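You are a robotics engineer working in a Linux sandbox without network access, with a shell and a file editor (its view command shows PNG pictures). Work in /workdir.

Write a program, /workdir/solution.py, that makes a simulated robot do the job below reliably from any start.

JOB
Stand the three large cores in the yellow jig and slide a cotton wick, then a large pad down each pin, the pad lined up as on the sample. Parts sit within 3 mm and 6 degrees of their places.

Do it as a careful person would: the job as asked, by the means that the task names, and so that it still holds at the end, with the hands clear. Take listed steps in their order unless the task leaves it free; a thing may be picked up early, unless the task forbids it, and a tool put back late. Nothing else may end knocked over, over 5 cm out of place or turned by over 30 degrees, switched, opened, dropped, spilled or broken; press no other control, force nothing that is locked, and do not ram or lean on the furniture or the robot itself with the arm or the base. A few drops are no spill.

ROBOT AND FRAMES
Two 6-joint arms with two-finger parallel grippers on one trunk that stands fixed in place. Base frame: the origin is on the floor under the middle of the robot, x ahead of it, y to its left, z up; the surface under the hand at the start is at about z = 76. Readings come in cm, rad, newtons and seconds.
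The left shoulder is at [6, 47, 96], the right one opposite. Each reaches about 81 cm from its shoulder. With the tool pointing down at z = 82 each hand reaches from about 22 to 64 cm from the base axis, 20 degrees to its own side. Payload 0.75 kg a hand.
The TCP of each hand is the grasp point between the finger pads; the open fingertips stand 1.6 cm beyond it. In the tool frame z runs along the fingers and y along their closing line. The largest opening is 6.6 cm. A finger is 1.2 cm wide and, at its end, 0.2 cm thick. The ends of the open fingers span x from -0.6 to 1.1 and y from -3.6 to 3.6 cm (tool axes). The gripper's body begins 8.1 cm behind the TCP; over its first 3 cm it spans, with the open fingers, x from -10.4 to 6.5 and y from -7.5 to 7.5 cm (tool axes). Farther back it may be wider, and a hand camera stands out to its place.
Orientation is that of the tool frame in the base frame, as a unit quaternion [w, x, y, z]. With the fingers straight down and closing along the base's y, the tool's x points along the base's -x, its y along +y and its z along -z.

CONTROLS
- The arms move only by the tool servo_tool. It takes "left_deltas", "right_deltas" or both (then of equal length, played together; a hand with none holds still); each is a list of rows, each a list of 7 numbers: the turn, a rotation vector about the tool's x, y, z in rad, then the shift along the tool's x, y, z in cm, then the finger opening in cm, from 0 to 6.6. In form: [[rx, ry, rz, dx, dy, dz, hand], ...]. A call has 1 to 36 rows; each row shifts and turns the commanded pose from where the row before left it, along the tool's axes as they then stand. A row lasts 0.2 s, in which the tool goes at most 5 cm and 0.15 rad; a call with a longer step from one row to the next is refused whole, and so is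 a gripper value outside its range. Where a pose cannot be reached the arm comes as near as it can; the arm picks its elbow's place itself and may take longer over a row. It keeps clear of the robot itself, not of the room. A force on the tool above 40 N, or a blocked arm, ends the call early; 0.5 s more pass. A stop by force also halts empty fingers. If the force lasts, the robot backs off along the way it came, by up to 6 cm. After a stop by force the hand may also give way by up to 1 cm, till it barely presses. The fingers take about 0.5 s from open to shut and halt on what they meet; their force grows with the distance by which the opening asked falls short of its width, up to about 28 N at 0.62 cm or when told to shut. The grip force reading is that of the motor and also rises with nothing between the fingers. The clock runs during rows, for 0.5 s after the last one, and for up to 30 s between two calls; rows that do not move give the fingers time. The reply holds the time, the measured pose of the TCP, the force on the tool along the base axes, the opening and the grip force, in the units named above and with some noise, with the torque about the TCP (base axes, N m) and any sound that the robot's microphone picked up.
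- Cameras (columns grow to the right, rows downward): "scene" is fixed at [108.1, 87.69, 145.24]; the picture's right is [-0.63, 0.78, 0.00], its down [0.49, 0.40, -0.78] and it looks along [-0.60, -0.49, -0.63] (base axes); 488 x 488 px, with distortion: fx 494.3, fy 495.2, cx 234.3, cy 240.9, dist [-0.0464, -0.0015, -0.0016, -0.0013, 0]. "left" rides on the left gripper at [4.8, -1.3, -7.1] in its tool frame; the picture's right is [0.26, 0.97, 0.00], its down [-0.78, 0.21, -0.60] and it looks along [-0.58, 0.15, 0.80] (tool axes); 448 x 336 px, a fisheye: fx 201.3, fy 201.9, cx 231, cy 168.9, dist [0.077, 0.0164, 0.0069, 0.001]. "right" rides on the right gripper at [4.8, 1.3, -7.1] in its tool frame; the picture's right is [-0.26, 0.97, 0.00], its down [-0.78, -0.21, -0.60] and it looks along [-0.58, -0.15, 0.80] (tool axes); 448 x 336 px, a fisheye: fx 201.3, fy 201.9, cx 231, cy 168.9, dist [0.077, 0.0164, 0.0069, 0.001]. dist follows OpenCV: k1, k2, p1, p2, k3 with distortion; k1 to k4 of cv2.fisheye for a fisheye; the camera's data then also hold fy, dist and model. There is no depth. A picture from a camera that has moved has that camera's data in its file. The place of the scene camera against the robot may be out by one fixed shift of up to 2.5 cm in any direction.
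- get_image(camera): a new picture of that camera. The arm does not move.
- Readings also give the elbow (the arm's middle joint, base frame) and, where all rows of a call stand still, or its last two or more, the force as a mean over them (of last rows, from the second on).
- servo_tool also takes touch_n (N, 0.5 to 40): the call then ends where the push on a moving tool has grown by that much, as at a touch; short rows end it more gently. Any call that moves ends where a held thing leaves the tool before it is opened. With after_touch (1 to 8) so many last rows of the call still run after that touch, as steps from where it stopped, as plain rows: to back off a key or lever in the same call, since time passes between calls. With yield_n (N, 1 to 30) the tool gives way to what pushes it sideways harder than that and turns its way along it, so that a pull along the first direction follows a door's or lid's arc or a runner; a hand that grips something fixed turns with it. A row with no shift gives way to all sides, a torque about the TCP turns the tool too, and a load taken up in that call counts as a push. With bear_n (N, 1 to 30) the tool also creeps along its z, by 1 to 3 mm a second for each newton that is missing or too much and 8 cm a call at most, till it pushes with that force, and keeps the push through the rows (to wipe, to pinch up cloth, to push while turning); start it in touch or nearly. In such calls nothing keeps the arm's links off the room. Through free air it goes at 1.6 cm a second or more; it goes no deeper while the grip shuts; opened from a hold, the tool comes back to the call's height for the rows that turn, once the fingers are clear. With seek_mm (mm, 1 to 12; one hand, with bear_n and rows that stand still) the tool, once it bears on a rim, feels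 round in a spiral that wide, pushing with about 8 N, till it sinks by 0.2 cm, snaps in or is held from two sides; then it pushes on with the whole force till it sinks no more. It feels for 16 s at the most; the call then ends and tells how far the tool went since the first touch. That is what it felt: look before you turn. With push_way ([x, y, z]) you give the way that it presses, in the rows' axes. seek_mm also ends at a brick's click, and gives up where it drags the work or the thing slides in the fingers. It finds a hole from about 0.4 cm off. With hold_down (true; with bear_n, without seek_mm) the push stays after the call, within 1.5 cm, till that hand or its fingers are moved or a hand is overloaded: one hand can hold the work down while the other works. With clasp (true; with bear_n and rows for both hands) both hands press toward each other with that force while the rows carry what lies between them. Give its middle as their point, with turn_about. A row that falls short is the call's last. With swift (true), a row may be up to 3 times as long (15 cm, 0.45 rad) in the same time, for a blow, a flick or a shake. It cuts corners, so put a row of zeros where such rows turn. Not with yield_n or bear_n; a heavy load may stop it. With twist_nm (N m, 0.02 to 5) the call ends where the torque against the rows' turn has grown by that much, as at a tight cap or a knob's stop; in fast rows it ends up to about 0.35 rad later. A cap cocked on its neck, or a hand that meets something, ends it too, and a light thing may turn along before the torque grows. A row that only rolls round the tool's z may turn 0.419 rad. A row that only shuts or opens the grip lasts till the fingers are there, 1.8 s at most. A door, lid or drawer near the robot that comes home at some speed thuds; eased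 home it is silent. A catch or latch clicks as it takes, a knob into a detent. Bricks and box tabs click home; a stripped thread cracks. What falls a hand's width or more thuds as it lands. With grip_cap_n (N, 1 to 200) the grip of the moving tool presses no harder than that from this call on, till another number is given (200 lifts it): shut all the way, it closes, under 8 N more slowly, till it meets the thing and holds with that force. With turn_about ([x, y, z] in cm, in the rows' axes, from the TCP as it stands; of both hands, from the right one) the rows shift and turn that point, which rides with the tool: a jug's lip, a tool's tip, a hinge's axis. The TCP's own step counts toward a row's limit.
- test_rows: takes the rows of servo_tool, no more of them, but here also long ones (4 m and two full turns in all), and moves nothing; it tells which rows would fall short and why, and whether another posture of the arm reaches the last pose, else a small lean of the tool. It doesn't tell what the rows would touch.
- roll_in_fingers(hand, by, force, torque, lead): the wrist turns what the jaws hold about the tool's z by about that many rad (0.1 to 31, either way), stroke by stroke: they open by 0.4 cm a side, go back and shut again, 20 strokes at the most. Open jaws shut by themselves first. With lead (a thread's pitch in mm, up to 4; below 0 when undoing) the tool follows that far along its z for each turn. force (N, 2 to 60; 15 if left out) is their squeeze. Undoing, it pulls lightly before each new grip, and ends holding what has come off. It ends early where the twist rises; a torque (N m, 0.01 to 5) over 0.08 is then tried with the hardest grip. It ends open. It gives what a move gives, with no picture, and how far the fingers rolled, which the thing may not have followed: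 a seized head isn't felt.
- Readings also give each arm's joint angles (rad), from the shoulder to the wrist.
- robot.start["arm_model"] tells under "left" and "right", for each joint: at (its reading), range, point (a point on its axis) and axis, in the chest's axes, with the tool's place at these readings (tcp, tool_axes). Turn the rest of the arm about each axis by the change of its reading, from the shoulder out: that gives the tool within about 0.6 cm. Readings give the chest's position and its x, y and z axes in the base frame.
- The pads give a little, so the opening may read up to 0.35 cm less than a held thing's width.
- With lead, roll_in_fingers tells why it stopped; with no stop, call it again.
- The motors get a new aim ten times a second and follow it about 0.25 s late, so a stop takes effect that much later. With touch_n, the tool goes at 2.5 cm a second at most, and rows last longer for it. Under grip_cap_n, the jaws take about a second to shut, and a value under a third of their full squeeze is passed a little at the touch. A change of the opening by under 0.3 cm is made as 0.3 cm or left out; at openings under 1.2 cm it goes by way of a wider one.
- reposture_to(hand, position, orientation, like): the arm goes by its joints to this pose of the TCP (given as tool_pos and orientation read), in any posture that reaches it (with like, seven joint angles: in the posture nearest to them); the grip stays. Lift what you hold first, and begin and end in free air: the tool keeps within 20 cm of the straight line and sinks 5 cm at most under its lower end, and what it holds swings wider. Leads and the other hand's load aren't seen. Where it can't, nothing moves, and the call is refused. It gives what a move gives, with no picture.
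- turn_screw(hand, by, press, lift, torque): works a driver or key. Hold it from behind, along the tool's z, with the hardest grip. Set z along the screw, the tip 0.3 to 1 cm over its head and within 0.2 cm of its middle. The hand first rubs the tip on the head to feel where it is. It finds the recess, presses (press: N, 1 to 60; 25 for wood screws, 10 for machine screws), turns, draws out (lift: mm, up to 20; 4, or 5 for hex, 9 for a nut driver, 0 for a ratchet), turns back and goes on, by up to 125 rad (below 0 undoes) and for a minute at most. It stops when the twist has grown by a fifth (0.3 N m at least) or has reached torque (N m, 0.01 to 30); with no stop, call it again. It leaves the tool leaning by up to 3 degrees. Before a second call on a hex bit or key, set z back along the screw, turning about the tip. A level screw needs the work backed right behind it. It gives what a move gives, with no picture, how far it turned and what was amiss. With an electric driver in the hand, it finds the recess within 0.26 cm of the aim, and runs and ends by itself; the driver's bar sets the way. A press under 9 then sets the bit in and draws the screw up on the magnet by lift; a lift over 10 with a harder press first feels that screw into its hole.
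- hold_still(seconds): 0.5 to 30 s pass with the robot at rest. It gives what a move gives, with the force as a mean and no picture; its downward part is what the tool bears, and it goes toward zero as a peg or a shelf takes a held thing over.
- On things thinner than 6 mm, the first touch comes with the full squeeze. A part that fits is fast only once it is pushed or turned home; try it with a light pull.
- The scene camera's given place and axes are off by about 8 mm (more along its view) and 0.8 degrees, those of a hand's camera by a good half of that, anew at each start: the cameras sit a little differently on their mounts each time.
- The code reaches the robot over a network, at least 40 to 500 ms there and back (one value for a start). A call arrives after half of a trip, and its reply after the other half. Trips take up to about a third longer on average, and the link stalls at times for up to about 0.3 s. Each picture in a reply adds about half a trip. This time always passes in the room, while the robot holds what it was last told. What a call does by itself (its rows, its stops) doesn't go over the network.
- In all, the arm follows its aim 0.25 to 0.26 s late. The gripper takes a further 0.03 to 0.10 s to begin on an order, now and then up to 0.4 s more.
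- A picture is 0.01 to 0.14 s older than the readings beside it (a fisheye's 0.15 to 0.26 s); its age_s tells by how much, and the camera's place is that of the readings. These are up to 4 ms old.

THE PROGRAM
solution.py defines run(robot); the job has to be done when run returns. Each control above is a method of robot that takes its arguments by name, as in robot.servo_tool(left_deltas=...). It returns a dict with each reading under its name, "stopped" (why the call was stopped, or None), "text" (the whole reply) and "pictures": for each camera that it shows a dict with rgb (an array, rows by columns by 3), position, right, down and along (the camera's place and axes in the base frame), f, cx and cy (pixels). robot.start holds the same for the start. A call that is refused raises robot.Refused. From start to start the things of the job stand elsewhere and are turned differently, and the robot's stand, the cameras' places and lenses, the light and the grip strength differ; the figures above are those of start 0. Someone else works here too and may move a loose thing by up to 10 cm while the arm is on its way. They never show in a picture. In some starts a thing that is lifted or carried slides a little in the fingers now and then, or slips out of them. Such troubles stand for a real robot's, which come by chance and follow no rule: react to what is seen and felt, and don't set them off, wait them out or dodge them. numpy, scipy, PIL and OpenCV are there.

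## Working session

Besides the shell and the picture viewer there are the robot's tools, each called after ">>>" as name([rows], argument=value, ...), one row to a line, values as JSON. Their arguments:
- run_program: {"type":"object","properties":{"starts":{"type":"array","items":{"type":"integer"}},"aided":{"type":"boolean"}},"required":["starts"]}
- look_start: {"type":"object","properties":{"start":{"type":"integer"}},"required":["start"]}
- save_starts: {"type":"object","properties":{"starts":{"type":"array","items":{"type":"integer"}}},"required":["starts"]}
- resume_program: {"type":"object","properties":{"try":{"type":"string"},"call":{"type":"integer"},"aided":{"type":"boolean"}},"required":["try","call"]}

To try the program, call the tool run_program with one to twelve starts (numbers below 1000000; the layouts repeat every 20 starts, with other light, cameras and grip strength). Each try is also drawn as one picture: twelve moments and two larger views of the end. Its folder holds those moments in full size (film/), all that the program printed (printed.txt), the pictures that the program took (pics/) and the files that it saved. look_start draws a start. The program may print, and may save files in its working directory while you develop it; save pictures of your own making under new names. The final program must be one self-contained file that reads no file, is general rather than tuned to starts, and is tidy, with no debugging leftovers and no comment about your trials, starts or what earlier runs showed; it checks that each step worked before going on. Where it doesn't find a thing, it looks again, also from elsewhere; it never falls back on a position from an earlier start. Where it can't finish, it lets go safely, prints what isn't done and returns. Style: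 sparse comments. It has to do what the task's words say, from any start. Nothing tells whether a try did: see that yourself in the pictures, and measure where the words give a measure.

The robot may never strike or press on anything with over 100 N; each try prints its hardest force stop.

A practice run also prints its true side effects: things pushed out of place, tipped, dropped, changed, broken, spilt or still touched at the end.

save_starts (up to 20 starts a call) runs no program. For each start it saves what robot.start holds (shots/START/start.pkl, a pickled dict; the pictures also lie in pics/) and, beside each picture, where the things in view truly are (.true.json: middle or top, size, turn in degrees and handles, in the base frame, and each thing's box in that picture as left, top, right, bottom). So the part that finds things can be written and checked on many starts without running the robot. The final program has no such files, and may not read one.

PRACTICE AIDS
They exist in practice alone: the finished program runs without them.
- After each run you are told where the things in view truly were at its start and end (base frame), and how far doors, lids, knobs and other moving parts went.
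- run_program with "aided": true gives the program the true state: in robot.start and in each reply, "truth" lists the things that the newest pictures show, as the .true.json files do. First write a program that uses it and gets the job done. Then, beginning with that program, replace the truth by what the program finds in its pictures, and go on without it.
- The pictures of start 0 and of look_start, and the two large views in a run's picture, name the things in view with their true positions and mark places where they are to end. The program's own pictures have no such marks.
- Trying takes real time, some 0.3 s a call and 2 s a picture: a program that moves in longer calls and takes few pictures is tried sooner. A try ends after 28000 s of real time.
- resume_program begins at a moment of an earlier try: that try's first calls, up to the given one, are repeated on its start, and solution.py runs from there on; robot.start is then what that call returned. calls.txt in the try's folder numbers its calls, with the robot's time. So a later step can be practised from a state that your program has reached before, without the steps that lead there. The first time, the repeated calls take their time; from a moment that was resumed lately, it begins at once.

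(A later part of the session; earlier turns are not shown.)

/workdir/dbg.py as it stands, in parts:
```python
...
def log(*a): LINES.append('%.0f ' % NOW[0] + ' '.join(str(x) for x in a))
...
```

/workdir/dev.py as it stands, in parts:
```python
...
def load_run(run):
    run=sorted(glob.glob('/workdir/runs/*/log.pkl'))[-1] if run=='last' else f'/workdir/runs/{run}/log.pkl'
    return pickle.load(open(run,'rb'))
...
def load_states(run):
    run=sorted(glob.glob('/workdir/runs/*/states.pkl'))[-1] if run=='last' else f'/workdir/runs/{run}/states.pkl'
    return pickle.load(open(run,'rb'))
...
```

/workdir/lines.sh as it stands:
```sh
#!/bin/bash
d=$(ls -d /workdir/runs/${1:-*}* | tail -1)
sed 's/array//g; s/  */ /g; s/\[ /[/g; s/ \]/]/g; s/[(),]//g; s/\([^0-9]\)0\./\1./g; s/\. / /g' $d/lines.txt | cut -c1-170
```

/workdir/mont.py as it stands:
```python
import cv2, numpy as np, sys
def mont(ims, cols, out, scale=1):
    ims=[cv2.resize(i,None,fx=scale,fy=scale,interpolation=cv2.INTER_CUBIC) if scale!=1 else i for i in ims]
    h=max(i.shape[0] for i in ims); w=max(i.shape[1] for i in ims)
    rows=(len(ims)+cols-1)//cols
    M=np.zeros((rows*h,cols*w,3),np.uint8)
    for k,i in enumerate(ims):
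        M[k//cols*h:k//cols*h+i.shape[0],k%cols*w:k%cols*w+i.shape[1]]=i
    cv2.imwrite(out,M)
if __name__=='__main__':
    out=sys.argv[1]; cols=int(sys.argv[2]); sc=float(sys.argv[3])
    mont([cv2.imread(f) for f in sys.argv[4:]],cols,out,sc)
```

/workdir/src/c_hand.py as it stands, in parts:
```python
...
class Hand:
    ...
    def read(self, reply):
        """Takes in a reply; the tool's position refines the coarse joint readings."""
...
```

View /workdir/o.png

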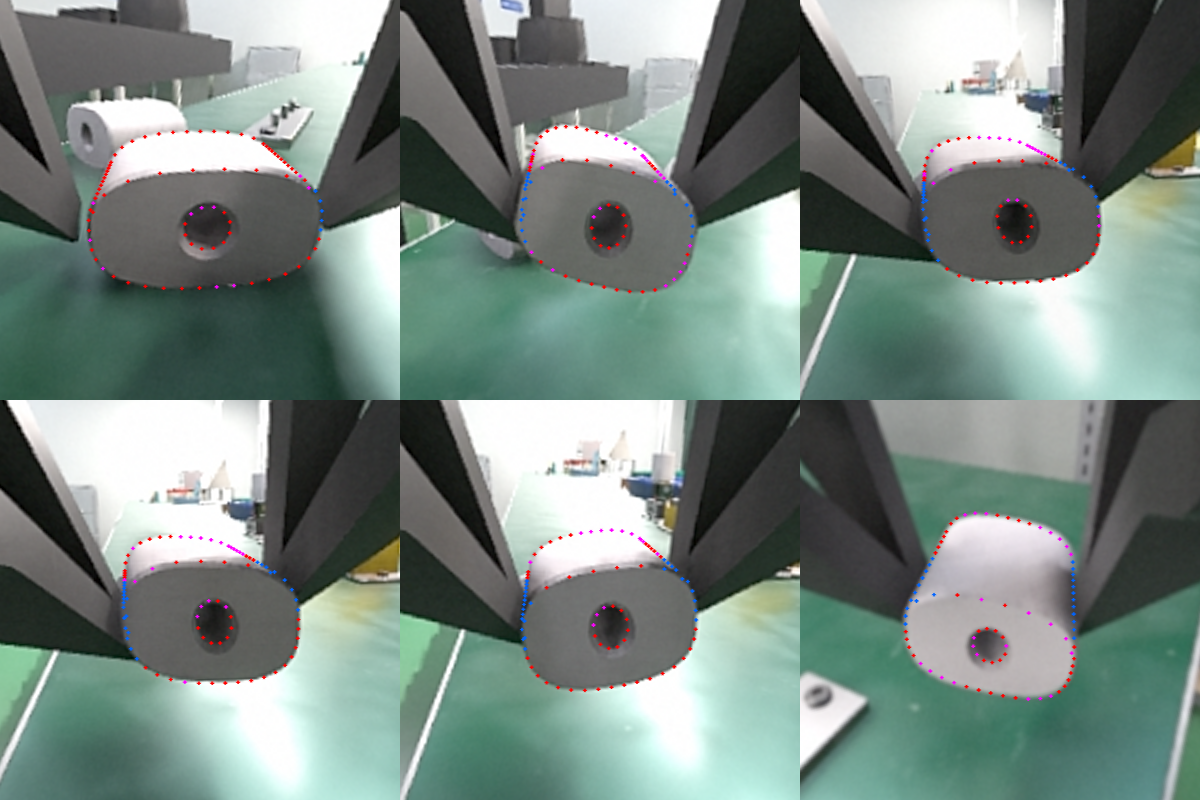

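```bash
cd /workdir; export OMP_NUM_THREADS=1; cat > t.py <<'E'
exec(open('dev.py').read())
for d in sorted(glob.glob('runs/01[7-9]*')+glob.glob('runs/02*')):
    if not os.path.exists(d+'/log.pkl'): continue
    L=load_run(os.path.basename(d)); P={e['n']:e for e in L if e['k']=='pic'}
    N=[e for e in L if e['k']=='note' and e.get('what')=='fit' and e['kind']=='pad']
    for a,b in zip(N,N[1:]):
        if 'ratio' in a and 'ratio' not in b and a['T'][2,3]>7:
            p=P[a['views'][0]]; ih=inv(p['tool'])@a['T']
            # yaw of pad, yaw of closing line
            f=lambda v:(np.degrees(np.arctan2(v[1],v[0]))%180)-90
            tr=[t for t in (P[b['views'][0]]['truth'] or []) if t['name']=='large pad' and t['centre'][2]>82]
            ty=None
            if tr:
                O=load_states(os.path.basename(d)); O=O[min(O)]['origin']
                t=min(tr,key=lambda t:norm(np.array(t['centre'])-O-b['T'][:3,3])); ty=t['yaw']%180-90
            print(os.path.basename(d),p['hand'],'%4.0f'%a['t'],'pad %.1f fingers %.1f -> seen %.1f true'%(f(a['T'][:3,0]),f(p['tool'][:3,1]),f(b['T'][:3,0])),ty,'lean %.0f'%np.degrees(np.arccos(-p['tool'][2,2])), 'x in tool',ih[:3,3].round(2))
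E
python3 t.py
```

```text
017_start0 right  557 pad -0.8 fingers 6.0 -> seen -21.6 true -23.0 lean 59 x in tool [ 0.22 -0.    0.9 ]
017_start0 left  644 pad -1.3 fingers 0.4 -> seen 8.3 true 8.0 lean 54 x in tool [ 0.19 -0.    1.12]
017_start0 right  759 pad 4.3 fingers 3.8 -> seen -0.5 true -17.0 lean 71 x in tool [0.41 0.01 0.95]
017_start1 right  852 pad -0.3 fingers -11.5 -> seen 0.7 true 3.0 lean 65 x in tool [ 0.52 -0.01  0.79]
017_start1 right  944 pad 0.6 fingers 1.0 -> seen 0.2 true 1.0 lean 44 x in tool [ 0.89 -0.01  1.47]
017_start1 left 1003 pad 0.7 fingers -0.6 -> seen 13.9 true 15.0 lean 65 x in tool [ 0.23 -0.02  0.96]
017_start2 right  578 pad 0.3 fingers 0.1 -> seen 10.2 true 10.0 lean 49 x in tool [0.23 0.   1.01]
017_start2 right  692 pad 0.4 fingers -1.1 -> seen -3.2 true -5.0 lean 40 x in tool [0.27 0.02 1.04]
017_start2 right  814 pad 1.7 fingers -1.5 -> seen 0.3 true 8.0 lean 59 x in tool [ 0.37 -0.    1.03]
017_start4 right  620 pad -4.4 fingers -2.2 -> seen 7.2 true 19.0 lean 55 x in tool [ 0.55 -0.    0.71]
017_start5 right  502 pad -0.4 fingers -1.3 -> seen 8.8 true 8.0 lean 39 x in tool [ 0.28 -0.01  0.99]
017_start5 left  628 pad -0.4 fingers -0.4 -> seen -3.3 true -6.0 lean 41 x in tool [0.24 0.   1.02]
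017_start6 right  516 pad -0.7 fingers -0.7 -> seen -1.1 true -1.0 lean 44 x in tool [ 0.28 -0.    0.83]
017_start6 right  608 pad 0.3 fingers -1.6 -> seen 14.4 true 14.0 lean 54 x in tool [ 0.18 -0.01  0.96]
018_start11 right  498 pad 0.1 fingers -0.3 -> seen 6.8 true 6.0 lean 56 x in tool [0.25 0.01 0.75]
018_start11 right  592 pad 0.6 fingers 0.4 -> seen 6.8 true 9.0 lean 72 x in tool [0.48 0.02 0.98]
018_start13 right  586 pad -1.2 fingers 1.3 -> seen -0.6 true 1.0 lean 40 x in tool [ 0.32 -0.    0.87]
018_start13 right  633 pad -0.3 fingers -0.0 -> seen 5.5 true 3.0 lean 53 x in tool [0.53 0.   0.78]
018_start13 left  768 pad 0.3 fingers -3.4 -> seen 11.5 true 11.0 lean 45 x in tool [0.29 0.   1.13]
018_start17 right  588 pad -1.1 fingers 4.2 -> seen -11.4 true -12.0 lean 66 x in tool [0.38 0.   1.16]
018_start17 left  714 pad -0.4 fingers 1.6 -> seen -8.5 true -9.0 lean 54 x in tool [0.1  0.01 0.92]
018_start17 left  848 pad -0.2 fingers 2.0 -> seen 6.9 true 7.0 lean 49 x in tool [ 0.09 -0.01  1.09]
018_start7 right  545 pad 0.2 fingers -2.1 -> seen 3.7 true 4.0 lean 40 x in tool [ 0.19 -0.01  0.83]
018_start7 right  613 pad 1.3 fingers -2.1 -> seen 2.2 true -1.0 lean 68 x in tool [ 0.51 -0.    0.97]
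018_start7 right  682 pad 0.4 fingers -0.0 -> seen -2.9 true -3.0 lean 44 x in tool [ 0.38 -0.01  1.07]
019_start15 left  775 pad 0.5 fingers -9.3 -> seen 14.8 true 14.0 lean 48 x in tool [ 0.66 -0.02  1.75]
019_start15 left 1236 pad 0.3 fingers -1.1 -> seen 0.9 true 2.0 lean 69 x in tool [ 0.34 -0.01  0.97]
019_start15 left 1448 pad -0.1 fingers 1.3 -> seen -7.1 true -6.0 lean 53 x in tool [0.45 0.   1.04]
019_start9 right 1175 pad 0.6 fingers 3.4 -> seen -20.2 true -21.0 lean 61 x in tool [ 0.26 -0.02  0.99]
019_start9 left 1346 pad -0.6 fingers 2.8 -> seen 1.1 true -1.0 lean 62 x in tool [ 0.45 -0.02  1.3 ]
019_start9 right 1466 pad -0.2 fingers -1.2 -> seen -11.7 true -12.0 lean 49 x in tool [ 0.25 -0.    0.93]
020_start11 right  572 pad 0.7 fingers -1.9 -> seen 7.8 true 8.0 lean 48 x in tool [0.35 0.01 0.85]
020_start11 left  670 pad 0.4 fingers -2.4 -> seen 5.2 true 3.0 lean 63 x in tool [0.17 0.   0.93]
020_start11 left  802 pad -3.5 fingers 10.0 -> seen -4.3 true -2.0 lean 64 x in tool [ 0.45 -0.06  0.62]
020_start12 right  654 pad -0.4 fingers -9.3 -> seen 1.7 true 4.0 lean 38 x in tool [ 0.3  -0.01  1.01]
020_start12 right  721 pad 0.3 fingers -3.9 -> seen -8.2 true -8.0 lean 52 x in tool [1.11 0.03 1.85]
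020_start12 right  825 pad -13.2 fingers 5.7 -> seen -2.4 true 2.0 lean 29 x in tool [-0.6  -0.12  0.78]
020_start12 left 1000 pad 0.3 fingers -2.1 -> seen 5.0 true 4.0 lean 54 x in tool [ 0.13 -0.    1.06]
020_start14 right  969 pad 1.0 fingers -3.6 -> seen 12.7 true 13.0 lean 55 x in tool [ 0.25 -0.01  1.09]
020_start14 right 1162 pad 0.4 fingers -0.2 -> seen -7.4 true -6.0 lean 50 x in tool [ 0.28 -0.    0.95]
020_start19 left  560 pad -2.4 fingers 8.7 -> seen -7.3 true -5.0 lean 56 x in tool [ 0.44 -0.02  0.89]
020_start19 right  647 pad -0.7 fingers 1.2 -> seen -8.8 true -9.0 lean 50 x in tool [ 0.18 -0.01  1.  ]
020_start19 left  780 pad 0.5 fingers -2.1 -> seen 1.5 true 1.0 lean 59 x in tool [ 0.22 -0.    0.86]
```

```bash
cd /workdir; export OMP_NUM_THREADS=1; ./lines.sh 020_start14 | awk '$1>440 && $1<520' | head -50; ls runs/020_start14; grep -n -i -B1 -A3 "force" runs/020_start14/calls.txt | head -30; sed -n 150,175p runs/020_start14/calls.txt | cut -c1-200
```

```text
467 locate wick [53] sup .96 n 50 moved [.01 -.06 .04 .6 .7 -.3] true [-  .06 -.04] 0 1 -90
470 locate wick [53 54] sup .90 n 100 moved [-.01 -.02  .1 1 -.3] true [.02 .02 -.] 0 1 -90
474 settle [-.03 -.03 -.03 .01 .01 .]
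474 locate wick [53 54 55] sup .81 n 150 moved [.02 -.02 .02 .1 -.1 -.1] true [.01 .04 -.02] 0 1 -90
478 STOP stopped in row 2 left hand: the force on the tool passed its limit at 40 N the readings are from after the stop; the commanded pose is now the measured one
478 grip .72 9.9 [-2.1 1.9 1.5]
481 track 56 sup .95 n 20 .69 26.4
481 in hand [.36 .01 1.34] [-.07 .01 -.04 - -.3 .1] [-.1    -.08] 1 1 -40
481 vantage .0 3.0 1.36
485 track 57 sup .90 n 21 .69 27.0
485 in hand [.35 .01 1.34] [-.08 .01 -.05 .1 -.2 .] [-.19 .09 -.05] 1 0 -40
485 vantage .0 3.0 1.36
489 track 58 sup .95 n 21 .69 27.2
489 in hand [.36  1.33] [-.08  -.05 .1 -.1 .1] [-.18 .15 .01] 1 0 -40
489 locate core [57 58] sup .91 n 138 moved [.08 -.11 .08 -.3 .8 -.6] true [-.08 .11 -.13] 0 1 0
493 settle [.1 -.09 .16 -.01 -.02 .]
495 settle [-.05 .07 -.03 .02 .01 -.]
497 settle [.11 -.08 .11 .01 - .]
498 settle [-.02 .07 -.03 .03 .01 .01]
500 settle [- -.07 .07 .02 .02 .]
502 settle [-.12 .21 -.07 .05 .03 .01]
504 settle [-.06 .08 -.08 .04 .02 .01]
506 settle [-.08 -.03 .09 .01 - -.]
507 track 59 sup .81 n 21 .69 26.9
507 in hand [.36 -.01 1.33] [-.08 -.01 -.05 -.1 .1 .2] [-.2  .09 .06] 1 1 -40
507 over [ -.09 .51 .1 -.4 -.2]
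511 dipped [-.14 .04 -1.18 .1 .2 -.3] [6.1 -6.6 .8]
513 down 2.4 [-.18 .04 2.28  .2 -.2] [.9 -.5 -1.3] .69 27.2
516 down 1.2 [-.14 .19 .96 .3 .5 .2] [-3 2.5 -2.4] .69 27.6
518 down -.15 [.04  -.04 -.1  -.1] [5.7 -5.9 -.4] .69 27.2
calls.txt
film
film.png
lines.txt
log.pkl
pics
printed.txt
solution.py
states.pkl
150 413.3 s servo_tool
151 416.2 s servo_tool
152 416.6 s get_image
153 419.8 s servo_tool
154 420.3 s get_image
155 425.9 s servo_tool
156 430.8 s servo_tool
157 431.3 s get_image
158 434.8 s servo_tool
159 435.3 s get_image
160 461.6 s servo_tool
161 466.7 s servo_tool
162 467.2 s get_image
163 470.3 s servo_tool
164 470.8 s get_image
165 474.5 s servo_tool
166 474.9 s get_image
167 477.7 s servo_tool
168 480.9 s servo_tool
169 481.4 s get_image
170 484.8 s servo_tool
171 485.2 s get_image
172 488.8 s servo_tool
173 489.2 s get_image
174 493.0 s servo_tool
175 494.9 s servo_tool
```

```bash
cd /workdir; for r in runs/01[6-9]* runs/02*; do b=$(basename $r); ./lines.sh $b 2>/dev/null | awk '/MOVE/{m=$3" "$4" "$(NF-1)} /STOP/{s=$0} / grip /{ if (m ~ /wick/) print "'$b'", m, $0, (s ~ /force/ ? "FORCE":""); s=""}'; done | head -90
```

```text
016_start10 wick left 25d 178 grip .68 26.0 [7.2 -9 .2] 
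016_start15 wick left 25d 179 grip .7 14.0 [-1.3 1.1 -.9] 
016_start15 wick left 32d 429 grip .7 15.3 [-3.2 1.9 -.1] 
017_start0 wick right 25d 344 grip .73 8.2 [1.7 -.4 .1] 
017_start0 wick right 32d 424 grip .73 15.0 [-.7 -.3 -.7] 
017_start0 wick left 32d 479 grip .7 14.7 [1.5 -2.5 -.4] 
017_start1 wick left 32d 622 grip .7 21.1 [1 -1.8 -.7] 
017_start1 wick right 25d 676 grip .7 21.3 [-1.1 -1.5 .2] 
017_start1 wick right 25d 723 grip .7 21.1 [-.1 .4 .] 
017_start2 wick right 25d 387 grip .72 9.0 [.3 1.1 .1] 
017_start2 wick right 25d 444 grip .72 8.8 [.6 1 .] 
017_start2 wick right 25d 491 grip .72 9.0 [ -.9 .] 
017_start4 wick left 32d 452 grip .7 19.0 [3.6 -3.5 .1] 
017_start4 wick right 25d 510 grip .67 19.6 [1.6 1 -.3] 
017_start4 wick right 25d 555 grip .7 21.5 [.9 1 .2] 
017_start5 wick left 25d 328 grip .73 8.6 [3.2 -2.9 .3] 
017_start5 wick left 25d 384 grip .69 13.5 [-2.5 4.7 -.8] 
017_start5 wick left 25d 428 grip .68 19.1 [-1.2 .8 .6] 
017_start6 wick left 32d 352 grip .7 20.9 [-1.8 1 -.2] 
017_start6 wick left 25d 395 grip .74 10.0 [.6 .2 -.6] 
017_start6 wick right 25d 449 grip .68 21.9 [-3.9 -8.6 -.1] 
018_start11 wick left 25d 302 grip .73 11.5 [-1 .2 .] 
018_start11 wick left 25d 346 grip .7 12.4 [-4.8 5.7 -.6] 
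018_start11 wick right 25d 423 grip .73 11.5 [2.4 1.3 .4] 
018_start13 wick left 25d 417 grip .72 14.7 [-2.9 4.2 .6] 
018_start13 wick left 25d 461 grip .67 19.3 [-2.9 4.6 -1.2] 
018_start13 wick left 25d 515 grip .67 23.8 [-2.2 2.6 -.1] 
018_start17 wick left 32d 401 grip .69 24.2 [2 -.8 1.1] 
018_start17 wick right 32d 452 grip .72 16.6 [-4.3 -4 -1.3] 
018_start17 wick left 25d 514 grip .69 13.0 [.8 -1.3 -.2] 
018_start7 wick right 25d 374 grip .74 10.6 [-1 -.5 -.2] 
018_start7 wick right 25d 422 grip .72 11.0 [ .1 -.3] 
018_start7 wick right 25d 468 grip .74 9.0 [-1.7 -1.8 .4] 
018_start9 wick left 25d 365 grip .5 11.0 [-1.9 5.7 11.2] 
018_start9 wick left 25d 478 grip .72 20.6 [-1.2 .5 -.2] 
018_start9 wick left 25d 529 grip .72 17.2 [2.1 -1.7 -.6] 
019_start15 wick left 25d 387 grip .7 14.5 [3.5 -3.5 .3] 
019_start15 wick left 25d 453 grip .7 20.4 [6.9 -6.3 -.2] 
019_start15 wick left 25d 494 grip .73 14.4 [.7 -.2 -.2] 
019_start15 wick left 25d 562 grip .7 18.4 [ -.6 -.3] 
019_start15 wick left 32d 608 grip .7 17.7 [-1.7 3 .6] 
019_start9 wick left 25d 635 grip .72 7.3 [1.5 -3.4 -.2] 
019_start9 wick left 25d 702 grip .74 8.8 [-1.2 1.5 .8] 
019_start9 wick left 25d 798 grip .67 19.0 [1.9 -2.5 .] 
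019_start9 wick right 25d 847 grip .7 16.2 [3.3 3.1 .4] 
019_start9 wick right 32d 1049 grip .7 14.8 [-.6 .1 .3] 
020_start11 wick left 25d 348 grip .72 14.9 [1.6 -.6 -.3] 
020_start11 wick left 25d 396 grip .74 7.3 [-.1 -.9 .7] 
020_start11 wick right 25d 447 grip .74 6.4 [1.3 3.4 -.3] 
020_start11 wick left 110t 496 grip .72 9.2 [-2.6 4.3 -.3] 
020_start12 wick left 25d 406 grip .71 15.3 [2.3 -1.5 .] 
020_start12 wick left 25d 469 grip .69 20.7 [-2.9 5 .2] 
020_start12 wick right 25d 523 grip .67 20.6 [2.2 4 .] 
020_start12 wick right 118t 578 grip .67 21.5 [2 3.7 .5] 
020_start14 wick left 25d 394 grip .77 5.9 [2.6 -6 -.2] 
020_start14 wick left 25d 478 grip .72 9.9 [-2.1 1.9 1.5] FORCE
020_start14 wick left 25d 544 grip .67 22.2 [.8 -2.9 -.4] 
020_start14 wick left 118t 868 grip .69 27.2 [-2.5 3.3 1.3] 
020_start19 wick left 32d 299 grip .68 16.8 [1.7 -3.5 -.1] 
020_start19 wick left 32d 355 grip .7 11.8 [.1 1.1 -.6] 
020_start19 wick right 32d 406 grip .7 16.8 [-1.3 -3.5 -.6] 
020_start19 wick left 110t 478 grip .68 14.4 [.8 -3.4 -.4] 
```

```bash
cd /workdir; export OMP_NUM_THREADS=1; cat runs/020_start14/printed.txt | head -30; cat > t.py <<'E'
exec(open('dev.py').read())
L=load_run('020_start14')
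for e in L:
    if e['k']=='read' and 474<e['reply']['time_s']<482: print(e['reply']['text'][:1100]); print()
E
python3 t.py; ./lines.sh 020_start12 | awk '$1>780 && $1<900' 
```

```text
Setback: the wick has left the fingers.
Setback: a wick is not where it was.
Setback: the pad cannot be fitted as it is held.
Setback: the right arm cannot go straight to its aim.
Setback: the right arm cannot go straight to its aim.
Setback: the right arm cannot go straight to its aim.
Setback: the right arm cannot go straight to its aim.
Setback: the right arm cannot go straight to its aim.
Setback: the pad cannot be fitted as it is held.
Setback: there is no free way for the left arm.
Setback: there is no free way for the left arm.
Setback: there is no free way for the left arm.
Setback: there is no free way for the left arm.
Setback: there is no free way for the left arm.
Setback: there is no free way for the left arm.
Setback: there is no free way for the left arm.
Setback: there is no free way for the left arm.
The job is not finished.
Pocket 3 from the right lacks its pad.
time_s: 474.5
left_tool_pos: [37.69, -1.95, 79.61]
left_orientation: [0.175, 0.676, 0.699, -0.153]
left_force: [-1.0, 1.7, -2.7]
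left_wrist_torque: [-0.07, -0.21, 0.09]
left_gripper_width: 2.27
left_finger_force: 0.1
left_joint angles: [0.911, 0.77, 0.0, 1.365, 0.421, 0.649, -0.92]
left_elbow: [21.41, 27.1, 113.39]
right_tool_pos: [34.34, -42.77, 105.63]
right_orientation: [0.048, -0.072, 0.996, 0.006]
right_force: [1.2, 0.4, 2.2]
right_wrist_torque: [-0.08, 0.1, -0.02]
right_gripper_width: 6.59
right_finger_force: 0.1
right_joint angles: [0.143, -0.302, 0.0, 1.904, 0.005, 1.445, -0.003]
right_elbow: [2.79, -47.52, 126.41]
left joints allow a turn about the tool's z of: [2.094, -3.84]
chest position: [0.01, -0.01, 95.99]
chest axes: [[1.0, 0.0, 0.0], [0.0, 1.0, 0.0], [0.0, 0.0, 1.0]]

time_s: 477.7
left_tool_pos: [37.78, -1.87, 79.64]
left_orientation: [0.173, 0.674, 0.701, -0.154]
left_force: [-2.1, 1.9, 1.5]
left_mean force: [0.8, -0.85, -1.62]
left_wrist_torque: [0.06, 0.14, -0.01]
left_gripper_width: 0.72
left_finger_force: 9.9
left_joint angles: [0.909, 0.77, 0.0, 1.361, 0.419, 0.654, -0.913]
left_elbow: [21.5, 27.19, 113.4]
right_tool_pos: [34.33, -42.78, 105.62]
right_orientation: [0.048, -0.072, 0.996, 0.006]
right_force: [1.4, 0.8, 0.4]
right_mean force: [1.59, 0.46, 1.17]
right_wrist_torque: [-0.04, 0.06, 0.01]
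right_gripper_width: 6.59
right_finger_force: 0.1
right_joint angles: [0.143, -0.304, 0.0, 1.904, 0.007, 1.443, -0.003]
right_elbow: [2.79, -47.52, 126.41]
left joints allow a turn about the tool's z of: [2.094, -3.84]
chest position: [0.01, -0.01, 95.99]
chest axes: [[1.0, 0.0, 0.0], [0.0, 1.0, 0.0], [0.0, 0.0, 1.0]]
stops so far: 1, the hardest at 40 N
stopped in row 2 (left hand): the force on the tool passed its limit at 40 N (the readings are from after the stop); the commanded pose is now the measured one

time_s: 480.9
left_tool_pos: [37.85, -2.05, 83.63]
left_orientation: [0.182, 0.671, 0.702, -0.155]
left_force: [1.1, -2.2, -0.4]
left_wrist_torque: [0.03, 0.07, -0.02]
left_gripper_width: 0.69
left_finger_force: 26.4
left_joint angles: [0.911, 0.698, 0.0, 1.353, 0.386, 0.712, -0.862]
left_elbow: [20.59, 28.2, 115.21]
right_tool_pos: [34.33, -42.78, 105.62]
right_orientation: [0.049, -0.072, 0.996, 0.007]
right_force: [0.8, 0.6, 0.5]
right_wrist_torque: [-0.06, 0.13, 0.01]
right_gripper_width: 6.59
right_finger_force: 0.1
right_joint angles: [0.143, -0.304, 0.0, 1.904, 0.007, 1.443, -0.003]
right_elbow: [2.79, -47.52, 126.41]
left joints allow a turn about the tool's z of: [2.094, -3.84]
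chest position: [0.01, -0.01, 95.99]
chest axes: [[1.0, 0.0, 0.0], [0.0, 1.0, 0.0], [0.0, 0.0, 1.0]]
stops so far: 1, the hardest at 40 N

781 locate pad [112] sup .83 n 82 moved [.05 -.08 .08 -1.4 .8 -.5] true [-.05 .08 -.05] 180 2 2
781 misfit [.09 .08 1.62 .48]
781 CHECKPOINT 361 cpu 142
781 MOVE pad right [-15.8 -17.4] 4.4 50t 6.6 
787 locate pad [113] sup .93 n 85 moved [-.01 -.04 -.1 -1.8 -.4 .1] true [-.01 .03 -.14] 90 89 0
790 locate pad [113 114] sup .91 n 171 moved [-.02  -.13 -1.9 -1 .] true [  -.02 -.11] 90 89 0
793 settle [.06 -.12 .01 .01 - .]
795 settle [.11 -.08 .02 .01  -.]
796 settle [.08 .06 .03 .01 - -.02]
796 locate pad [113 114 115] sup .84 n 251 moved [.01 .02 - -.2 - -.] true [-.01 -.04 -.11] 90 89 0
799 grip 3.42 6.1 [-.1 -.4 .5]
802 track 116 sup .88 n 60 3.32 3.0
802 in hand [.24  .97] [-.06  -.05 -2.3 .1 1.9] [-.01 -.06 -.08] 90 90 0
802 vantage 2.5 1.0 .77
805 STOP stopped in row 5 right hand: the held thing left the tool; the commanded pose is now the measured one
812 track 117 sup .43 n 60 3.34 3.2
812 slid sup .70 n 70 [.26 -.07 .64 -1.1 19.2 1.3]
812 in hand [.5 -.06 1.61] [.26 -.07 .65 -1.1 19.4 1.4] [-.77 -.18 .35] 1 19 -2
812 vantage 4.0 3.0 1.08
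816 track 118 sup .69 n 72 3.34 3.3
816 slid sup .74 n 72 [.06 -.03 .03 .6 3.8 .3]
816 in hand [.5 -.07 1.69] [.26 -.08 .72 -1.9 21.1 1.8] [-.65 -.27 .64] 18 2 -1
816 locate core [117 118] sup .82 n 87 moved [.08 .07 -.03 -.1 -.4 -.3] true [-.08 -.07 -.02] 0 0 0
820 settle [.03 -.21 -.01 .02 .01 -.01]
821 settle [.07 -.01 .02 .01 -.01 .01]
821 track 119 sup .69 n 71 3.32 3.8
821 slid sup .73 n 73 [.07 - -.07 .8 2.1 -.1]
821 in hand [.5 -.07 1.69] [.27 -.08 .73 -1.9 21.3 1.8] [-.67 -.2  .54] 20 1 -2
821 over [.11 .03 .43 .2 -.2 .]
825 track 120 sup .24 n 71 3.32 3.1
825 slid sup .79 n 72 [-1.12 -.04 -.89 -6.1 -13.9 12.]
825 in hand [-.6 -.12 .78] [-1.11 -.04 -.91 -5.9 -14.1 11.8] [.68 -.19 .68] 13 13 2
825 dipped [-1.64 .13 -.76 -.8 13.7 -13.2] [4.4 6.6 .6]
825 settle [-1.24 .11 .15 .72 .05 -.69]
827 STOP stopped in row 1 right hand: the held thing left the tool; the commanded pose is now the measured one
832 settle [-.07 .42 .27 .3 .27 -.27]
834 settle [-.11 .08 .25 .22 .28 -.18]
839 eased 3.99 .1
843 locate pad [121] sup .57 n 77 moved [-.09 .02 -.19 .2 -1.7 -2.4] true [.09 -6.62 .22] 180 2 4
843 locate pad [121] sup .49 n 84 moved [-.41 -.12 .04 -1.7 .2 8.] true [.41 -6.48 -.01] 180 2 -36
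843 locate pad [121] sup .55 n 78 moved [-.21 .05 -.04 -.9 -.5 15.4] true [.21 -6.65 .07] 180 1 17
843 locate pad [121] sup .39 n 83 moved [-.17 -.01 .03 -.4 -.4 -.7] true [.17 -6.59 -.] 180 1 -57
843 locate pad [121] sup .46 n 80 moved [-.18 -.03 -.05 -.2 -.3 3.5] true [.18 -6.57 .08] 180 0 58
843 locate pad [121] sup .46 n 84 moved [-.07 .14 .09 -.9 -.4 -.9] true [.07 -6.74 -.06] 180 1 -87
843 locate pad [121] sup .51 n 86 moved [-.24 .06 -.07 .1 -3 -6.7] true [.24 -6.66 -2.8] 180 3 9
843 locate pad [121] sup .35 n 85 moved [-.28 .03 -.22 1.1 -1.1 18.] true [.28 -6.63 -2.65] 180 2 -46
843 locate pad [121] sup .48 n 84 moved [-.26 .06  .5 -.9 -5.1] true [.26 -6.66 -2.87] 180 1 37
843 locate pad [121] sup .38 n 87 moved [.51 -.32 -.1 .4 -1 5.5] true [-.51 -6.28 -2.77] 180 1 -64
843 locate pad [121] sup .40 n 83 moved [.31 -.17 .01 -1.8 -1.5 11.5] true [-.31 -6.43 -2.88] 180 2 50
843 locate pad [121] sup .34 n 87 moved [.1 .22 .61 -1 -1.2 -5.7] true [-.1  -6.82 -3.48] 180 2 -82
858 locate pad [122 123] sup .33 n 124 moved [ .08 -.42 .5 .3 -.1] true [-  -6.68 .45] 180 1 2
858 locate pad [122 123] sup .21 n 122 moved [.02 .11 -.32 .9 .4 -14.2] true [-.02 -6.71 .35] 180 1 -14
858 locate pad [122 123] sup .18 n 124 moved [.07 .13 -.33 -.4 .2 15.8] true [-.07 -6.73 .36] 180 0 16
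858 locate pad [122 123] sup .23 n 136 moved [-.15 -.35 -.25 .8 -.1 7.8] true [.15 -6.25 .28] 180 1 -66
858 locate pad [122 123] sup .24 n 147 moved [.12 .19 .85 .5 -.1 -10.8] true [-.12 -6.79 -.82] 180 0 73
858 locate pad [122 123] sup .30 n 148 moved [.05 .21 .97 .6 -.8 4.9] true [-.05 -6.81 -.94] 180 1 87
858 locate pad [122 123] sup .18 n 150 moved [.1 -.06 .64 .4 1.3 -3.8] true [-.1  -6.54 -3.51] 180 1 6
858 locate pad [122 123] sup .14 n 148 moved [-.02 -.11 .59 -.4  -10.1] true [.02 -6.49 -3.46] 180 0 -18
858 locate pad [122 123] sup .21 n 147 moved [-.33 -.24 -.15 -.2 .8 -1.2] true [.33 -6.36 -2.72] 180 1 33
858 locate pad [122 123] sup .22 n 149 moved [.09 .19 .68 -1.1 -.3 18.3] true [-.09 -6.79 -3.55] 180 1 -76
858 locate pad [122 123] sup .24 n 147 moved [-.3 -.28 .26 -.1 - -.7] true [.3  -6.32 -3.13] 180 0 63
858 locate pad [122 123] sup .28 n 148 moved [-.04 .21 .77 1.2 -.4 -2.6] true [.04 -6.81 -3.64] 180 1 -85
858 TROUBLE a pad is not where it was put
870 locate pad [124] sup .43 n 75 moved [-.13 -.23 -.57 1 2.4 -18.1] true [.13 -6.37 .6] 180 3 20
870 locate pad [124] sup .21 n 67 moved [.16 -.19 -.62 1.5 .3 -14.1] true [-.16 -6.41 .65] 180 1 -14
870 locate pad [124] sup .30 n 82 moved [.17 -.17 .14 -.9 -.2 3.4] true [-.17 -6.43 -.11] 180 1 29
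870 locate pad [124] sup .36 n 84 moved [.23 .1 .15 -2.6 -1.5 26.3] true [-.23 -6.7  -.12] 180 3 -84
870 locate pad [124] sup .34 n 74 moved [-.11 .13 -.07 -1.3 -1.5 -.5] true [.11 -6.73 .1] 180 2 62
870 locate pad [124] sup .38 n 84 moved [.07 .06 -.03 -.3 .2 12.6] true [-.07 -6.66 .06] 180 0 79
870 locate pad [124] sup .30 n 87 moved [-.11 .46 .48 1.9 -.3 17.7] true [.11 -7.06 -3.35] 180 2 -16
870 locate pad [124] sup .35 n 85 moved [-.17 .41 .5 1.7 1.5 -4.2] true [.17 -7.01 -3.37] 180 2 -24
870 locate pad [124] sup .26 n 86 moved [-.24 -.5 -1.09 -.4 1.3 -.4] true [.24 -6.1  -1.78] 180 1 32
870 locate pad [124] sup .28 n 85 moved [-.21 .24 .16 .4 1.5 -5.2] true [.21 -6.84 -3.03] 180 2 -53
870 locate pad [124] sup .35 n 83 moved [-.11 -.25 -.21 2 2.2 -4.] true [.11 -6.35 -2.66] 180 3 66
870 locate pad [124] sup .31 n 84 moved [-.1 -.18 -.24 3.4 .1 23.1] true [.1  -6.42 -2.63] 180 3 69
887 locate pad [125 126] sup .27 n 132 moved [-.06 -.06 -1.35 2 -1.2 7.7] true [.06 -6.54 1.38] 180 2 -6
887 locate pad [125 126] sup .34 n 134 moved [-.16 -.02 -1.5 1.2 -.7 -8.8] true [.16 -6.58 1.53] 180 1 -19
887 locate pad [125 126] sup .32 n 138 moved [-.33 -.12 -1.16 2.1 2 13.4] true [.33 -6.48 1.19] 180 3 19
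887 locate pad [125 126] sup .31 n 131 moved [-.12 .01 -1.53 .4  -34.9] true [.12 -6.61 1.56] 180 0 -23
887 locate pad [125 126] sup .32 n 154 moved [-.3 .26 .07 4.8 1.3 -2.6] true [.3  -6.86 -.04] 180 5 65
887 locate pad [125 126] sup .31 n 146 moved [-.26 .18 .03 -.2 .3 12.3] true [.26 -6.78 -.] 180 0 80
887 locate pad [125 126] sup .17 n 149 moved [-.14 .1 -.11 -.1 1.5 7.2] true [.14 -6.7  -2.76] 180 2 -5
887 locate pad [125 126] sup .24 n 148 moved [.06 .08 -.31 .4 -.6 15.5] true [-.06 -6.68 -2.56] 180 1 -44
887 locate pad [125 126] sup .19 n 145 moved [-.19 .23 .43 2.6 -.2 -20.6] true [.19 -6.83 -3.3] 180 3 53
887 locate pad [125 126] sup .21 n 146 moved [.1 .13 .09 .8 2.9 2.] true [-.1  -6.73 -2.96] 180 3 -60
887 locate pad [125 126] sup .37 n 146 moved [-.4 .07 -1.46 .6 2.2 -15.3] true [.4  -6.67 -1.41] 180 2 77
887 locate pad [125 126] sup .26 n 148 moved [-.59 -.27 -.77 2.9 -3.4 7.7] true [.59 -6.33 -2.1] 180 4 84
```

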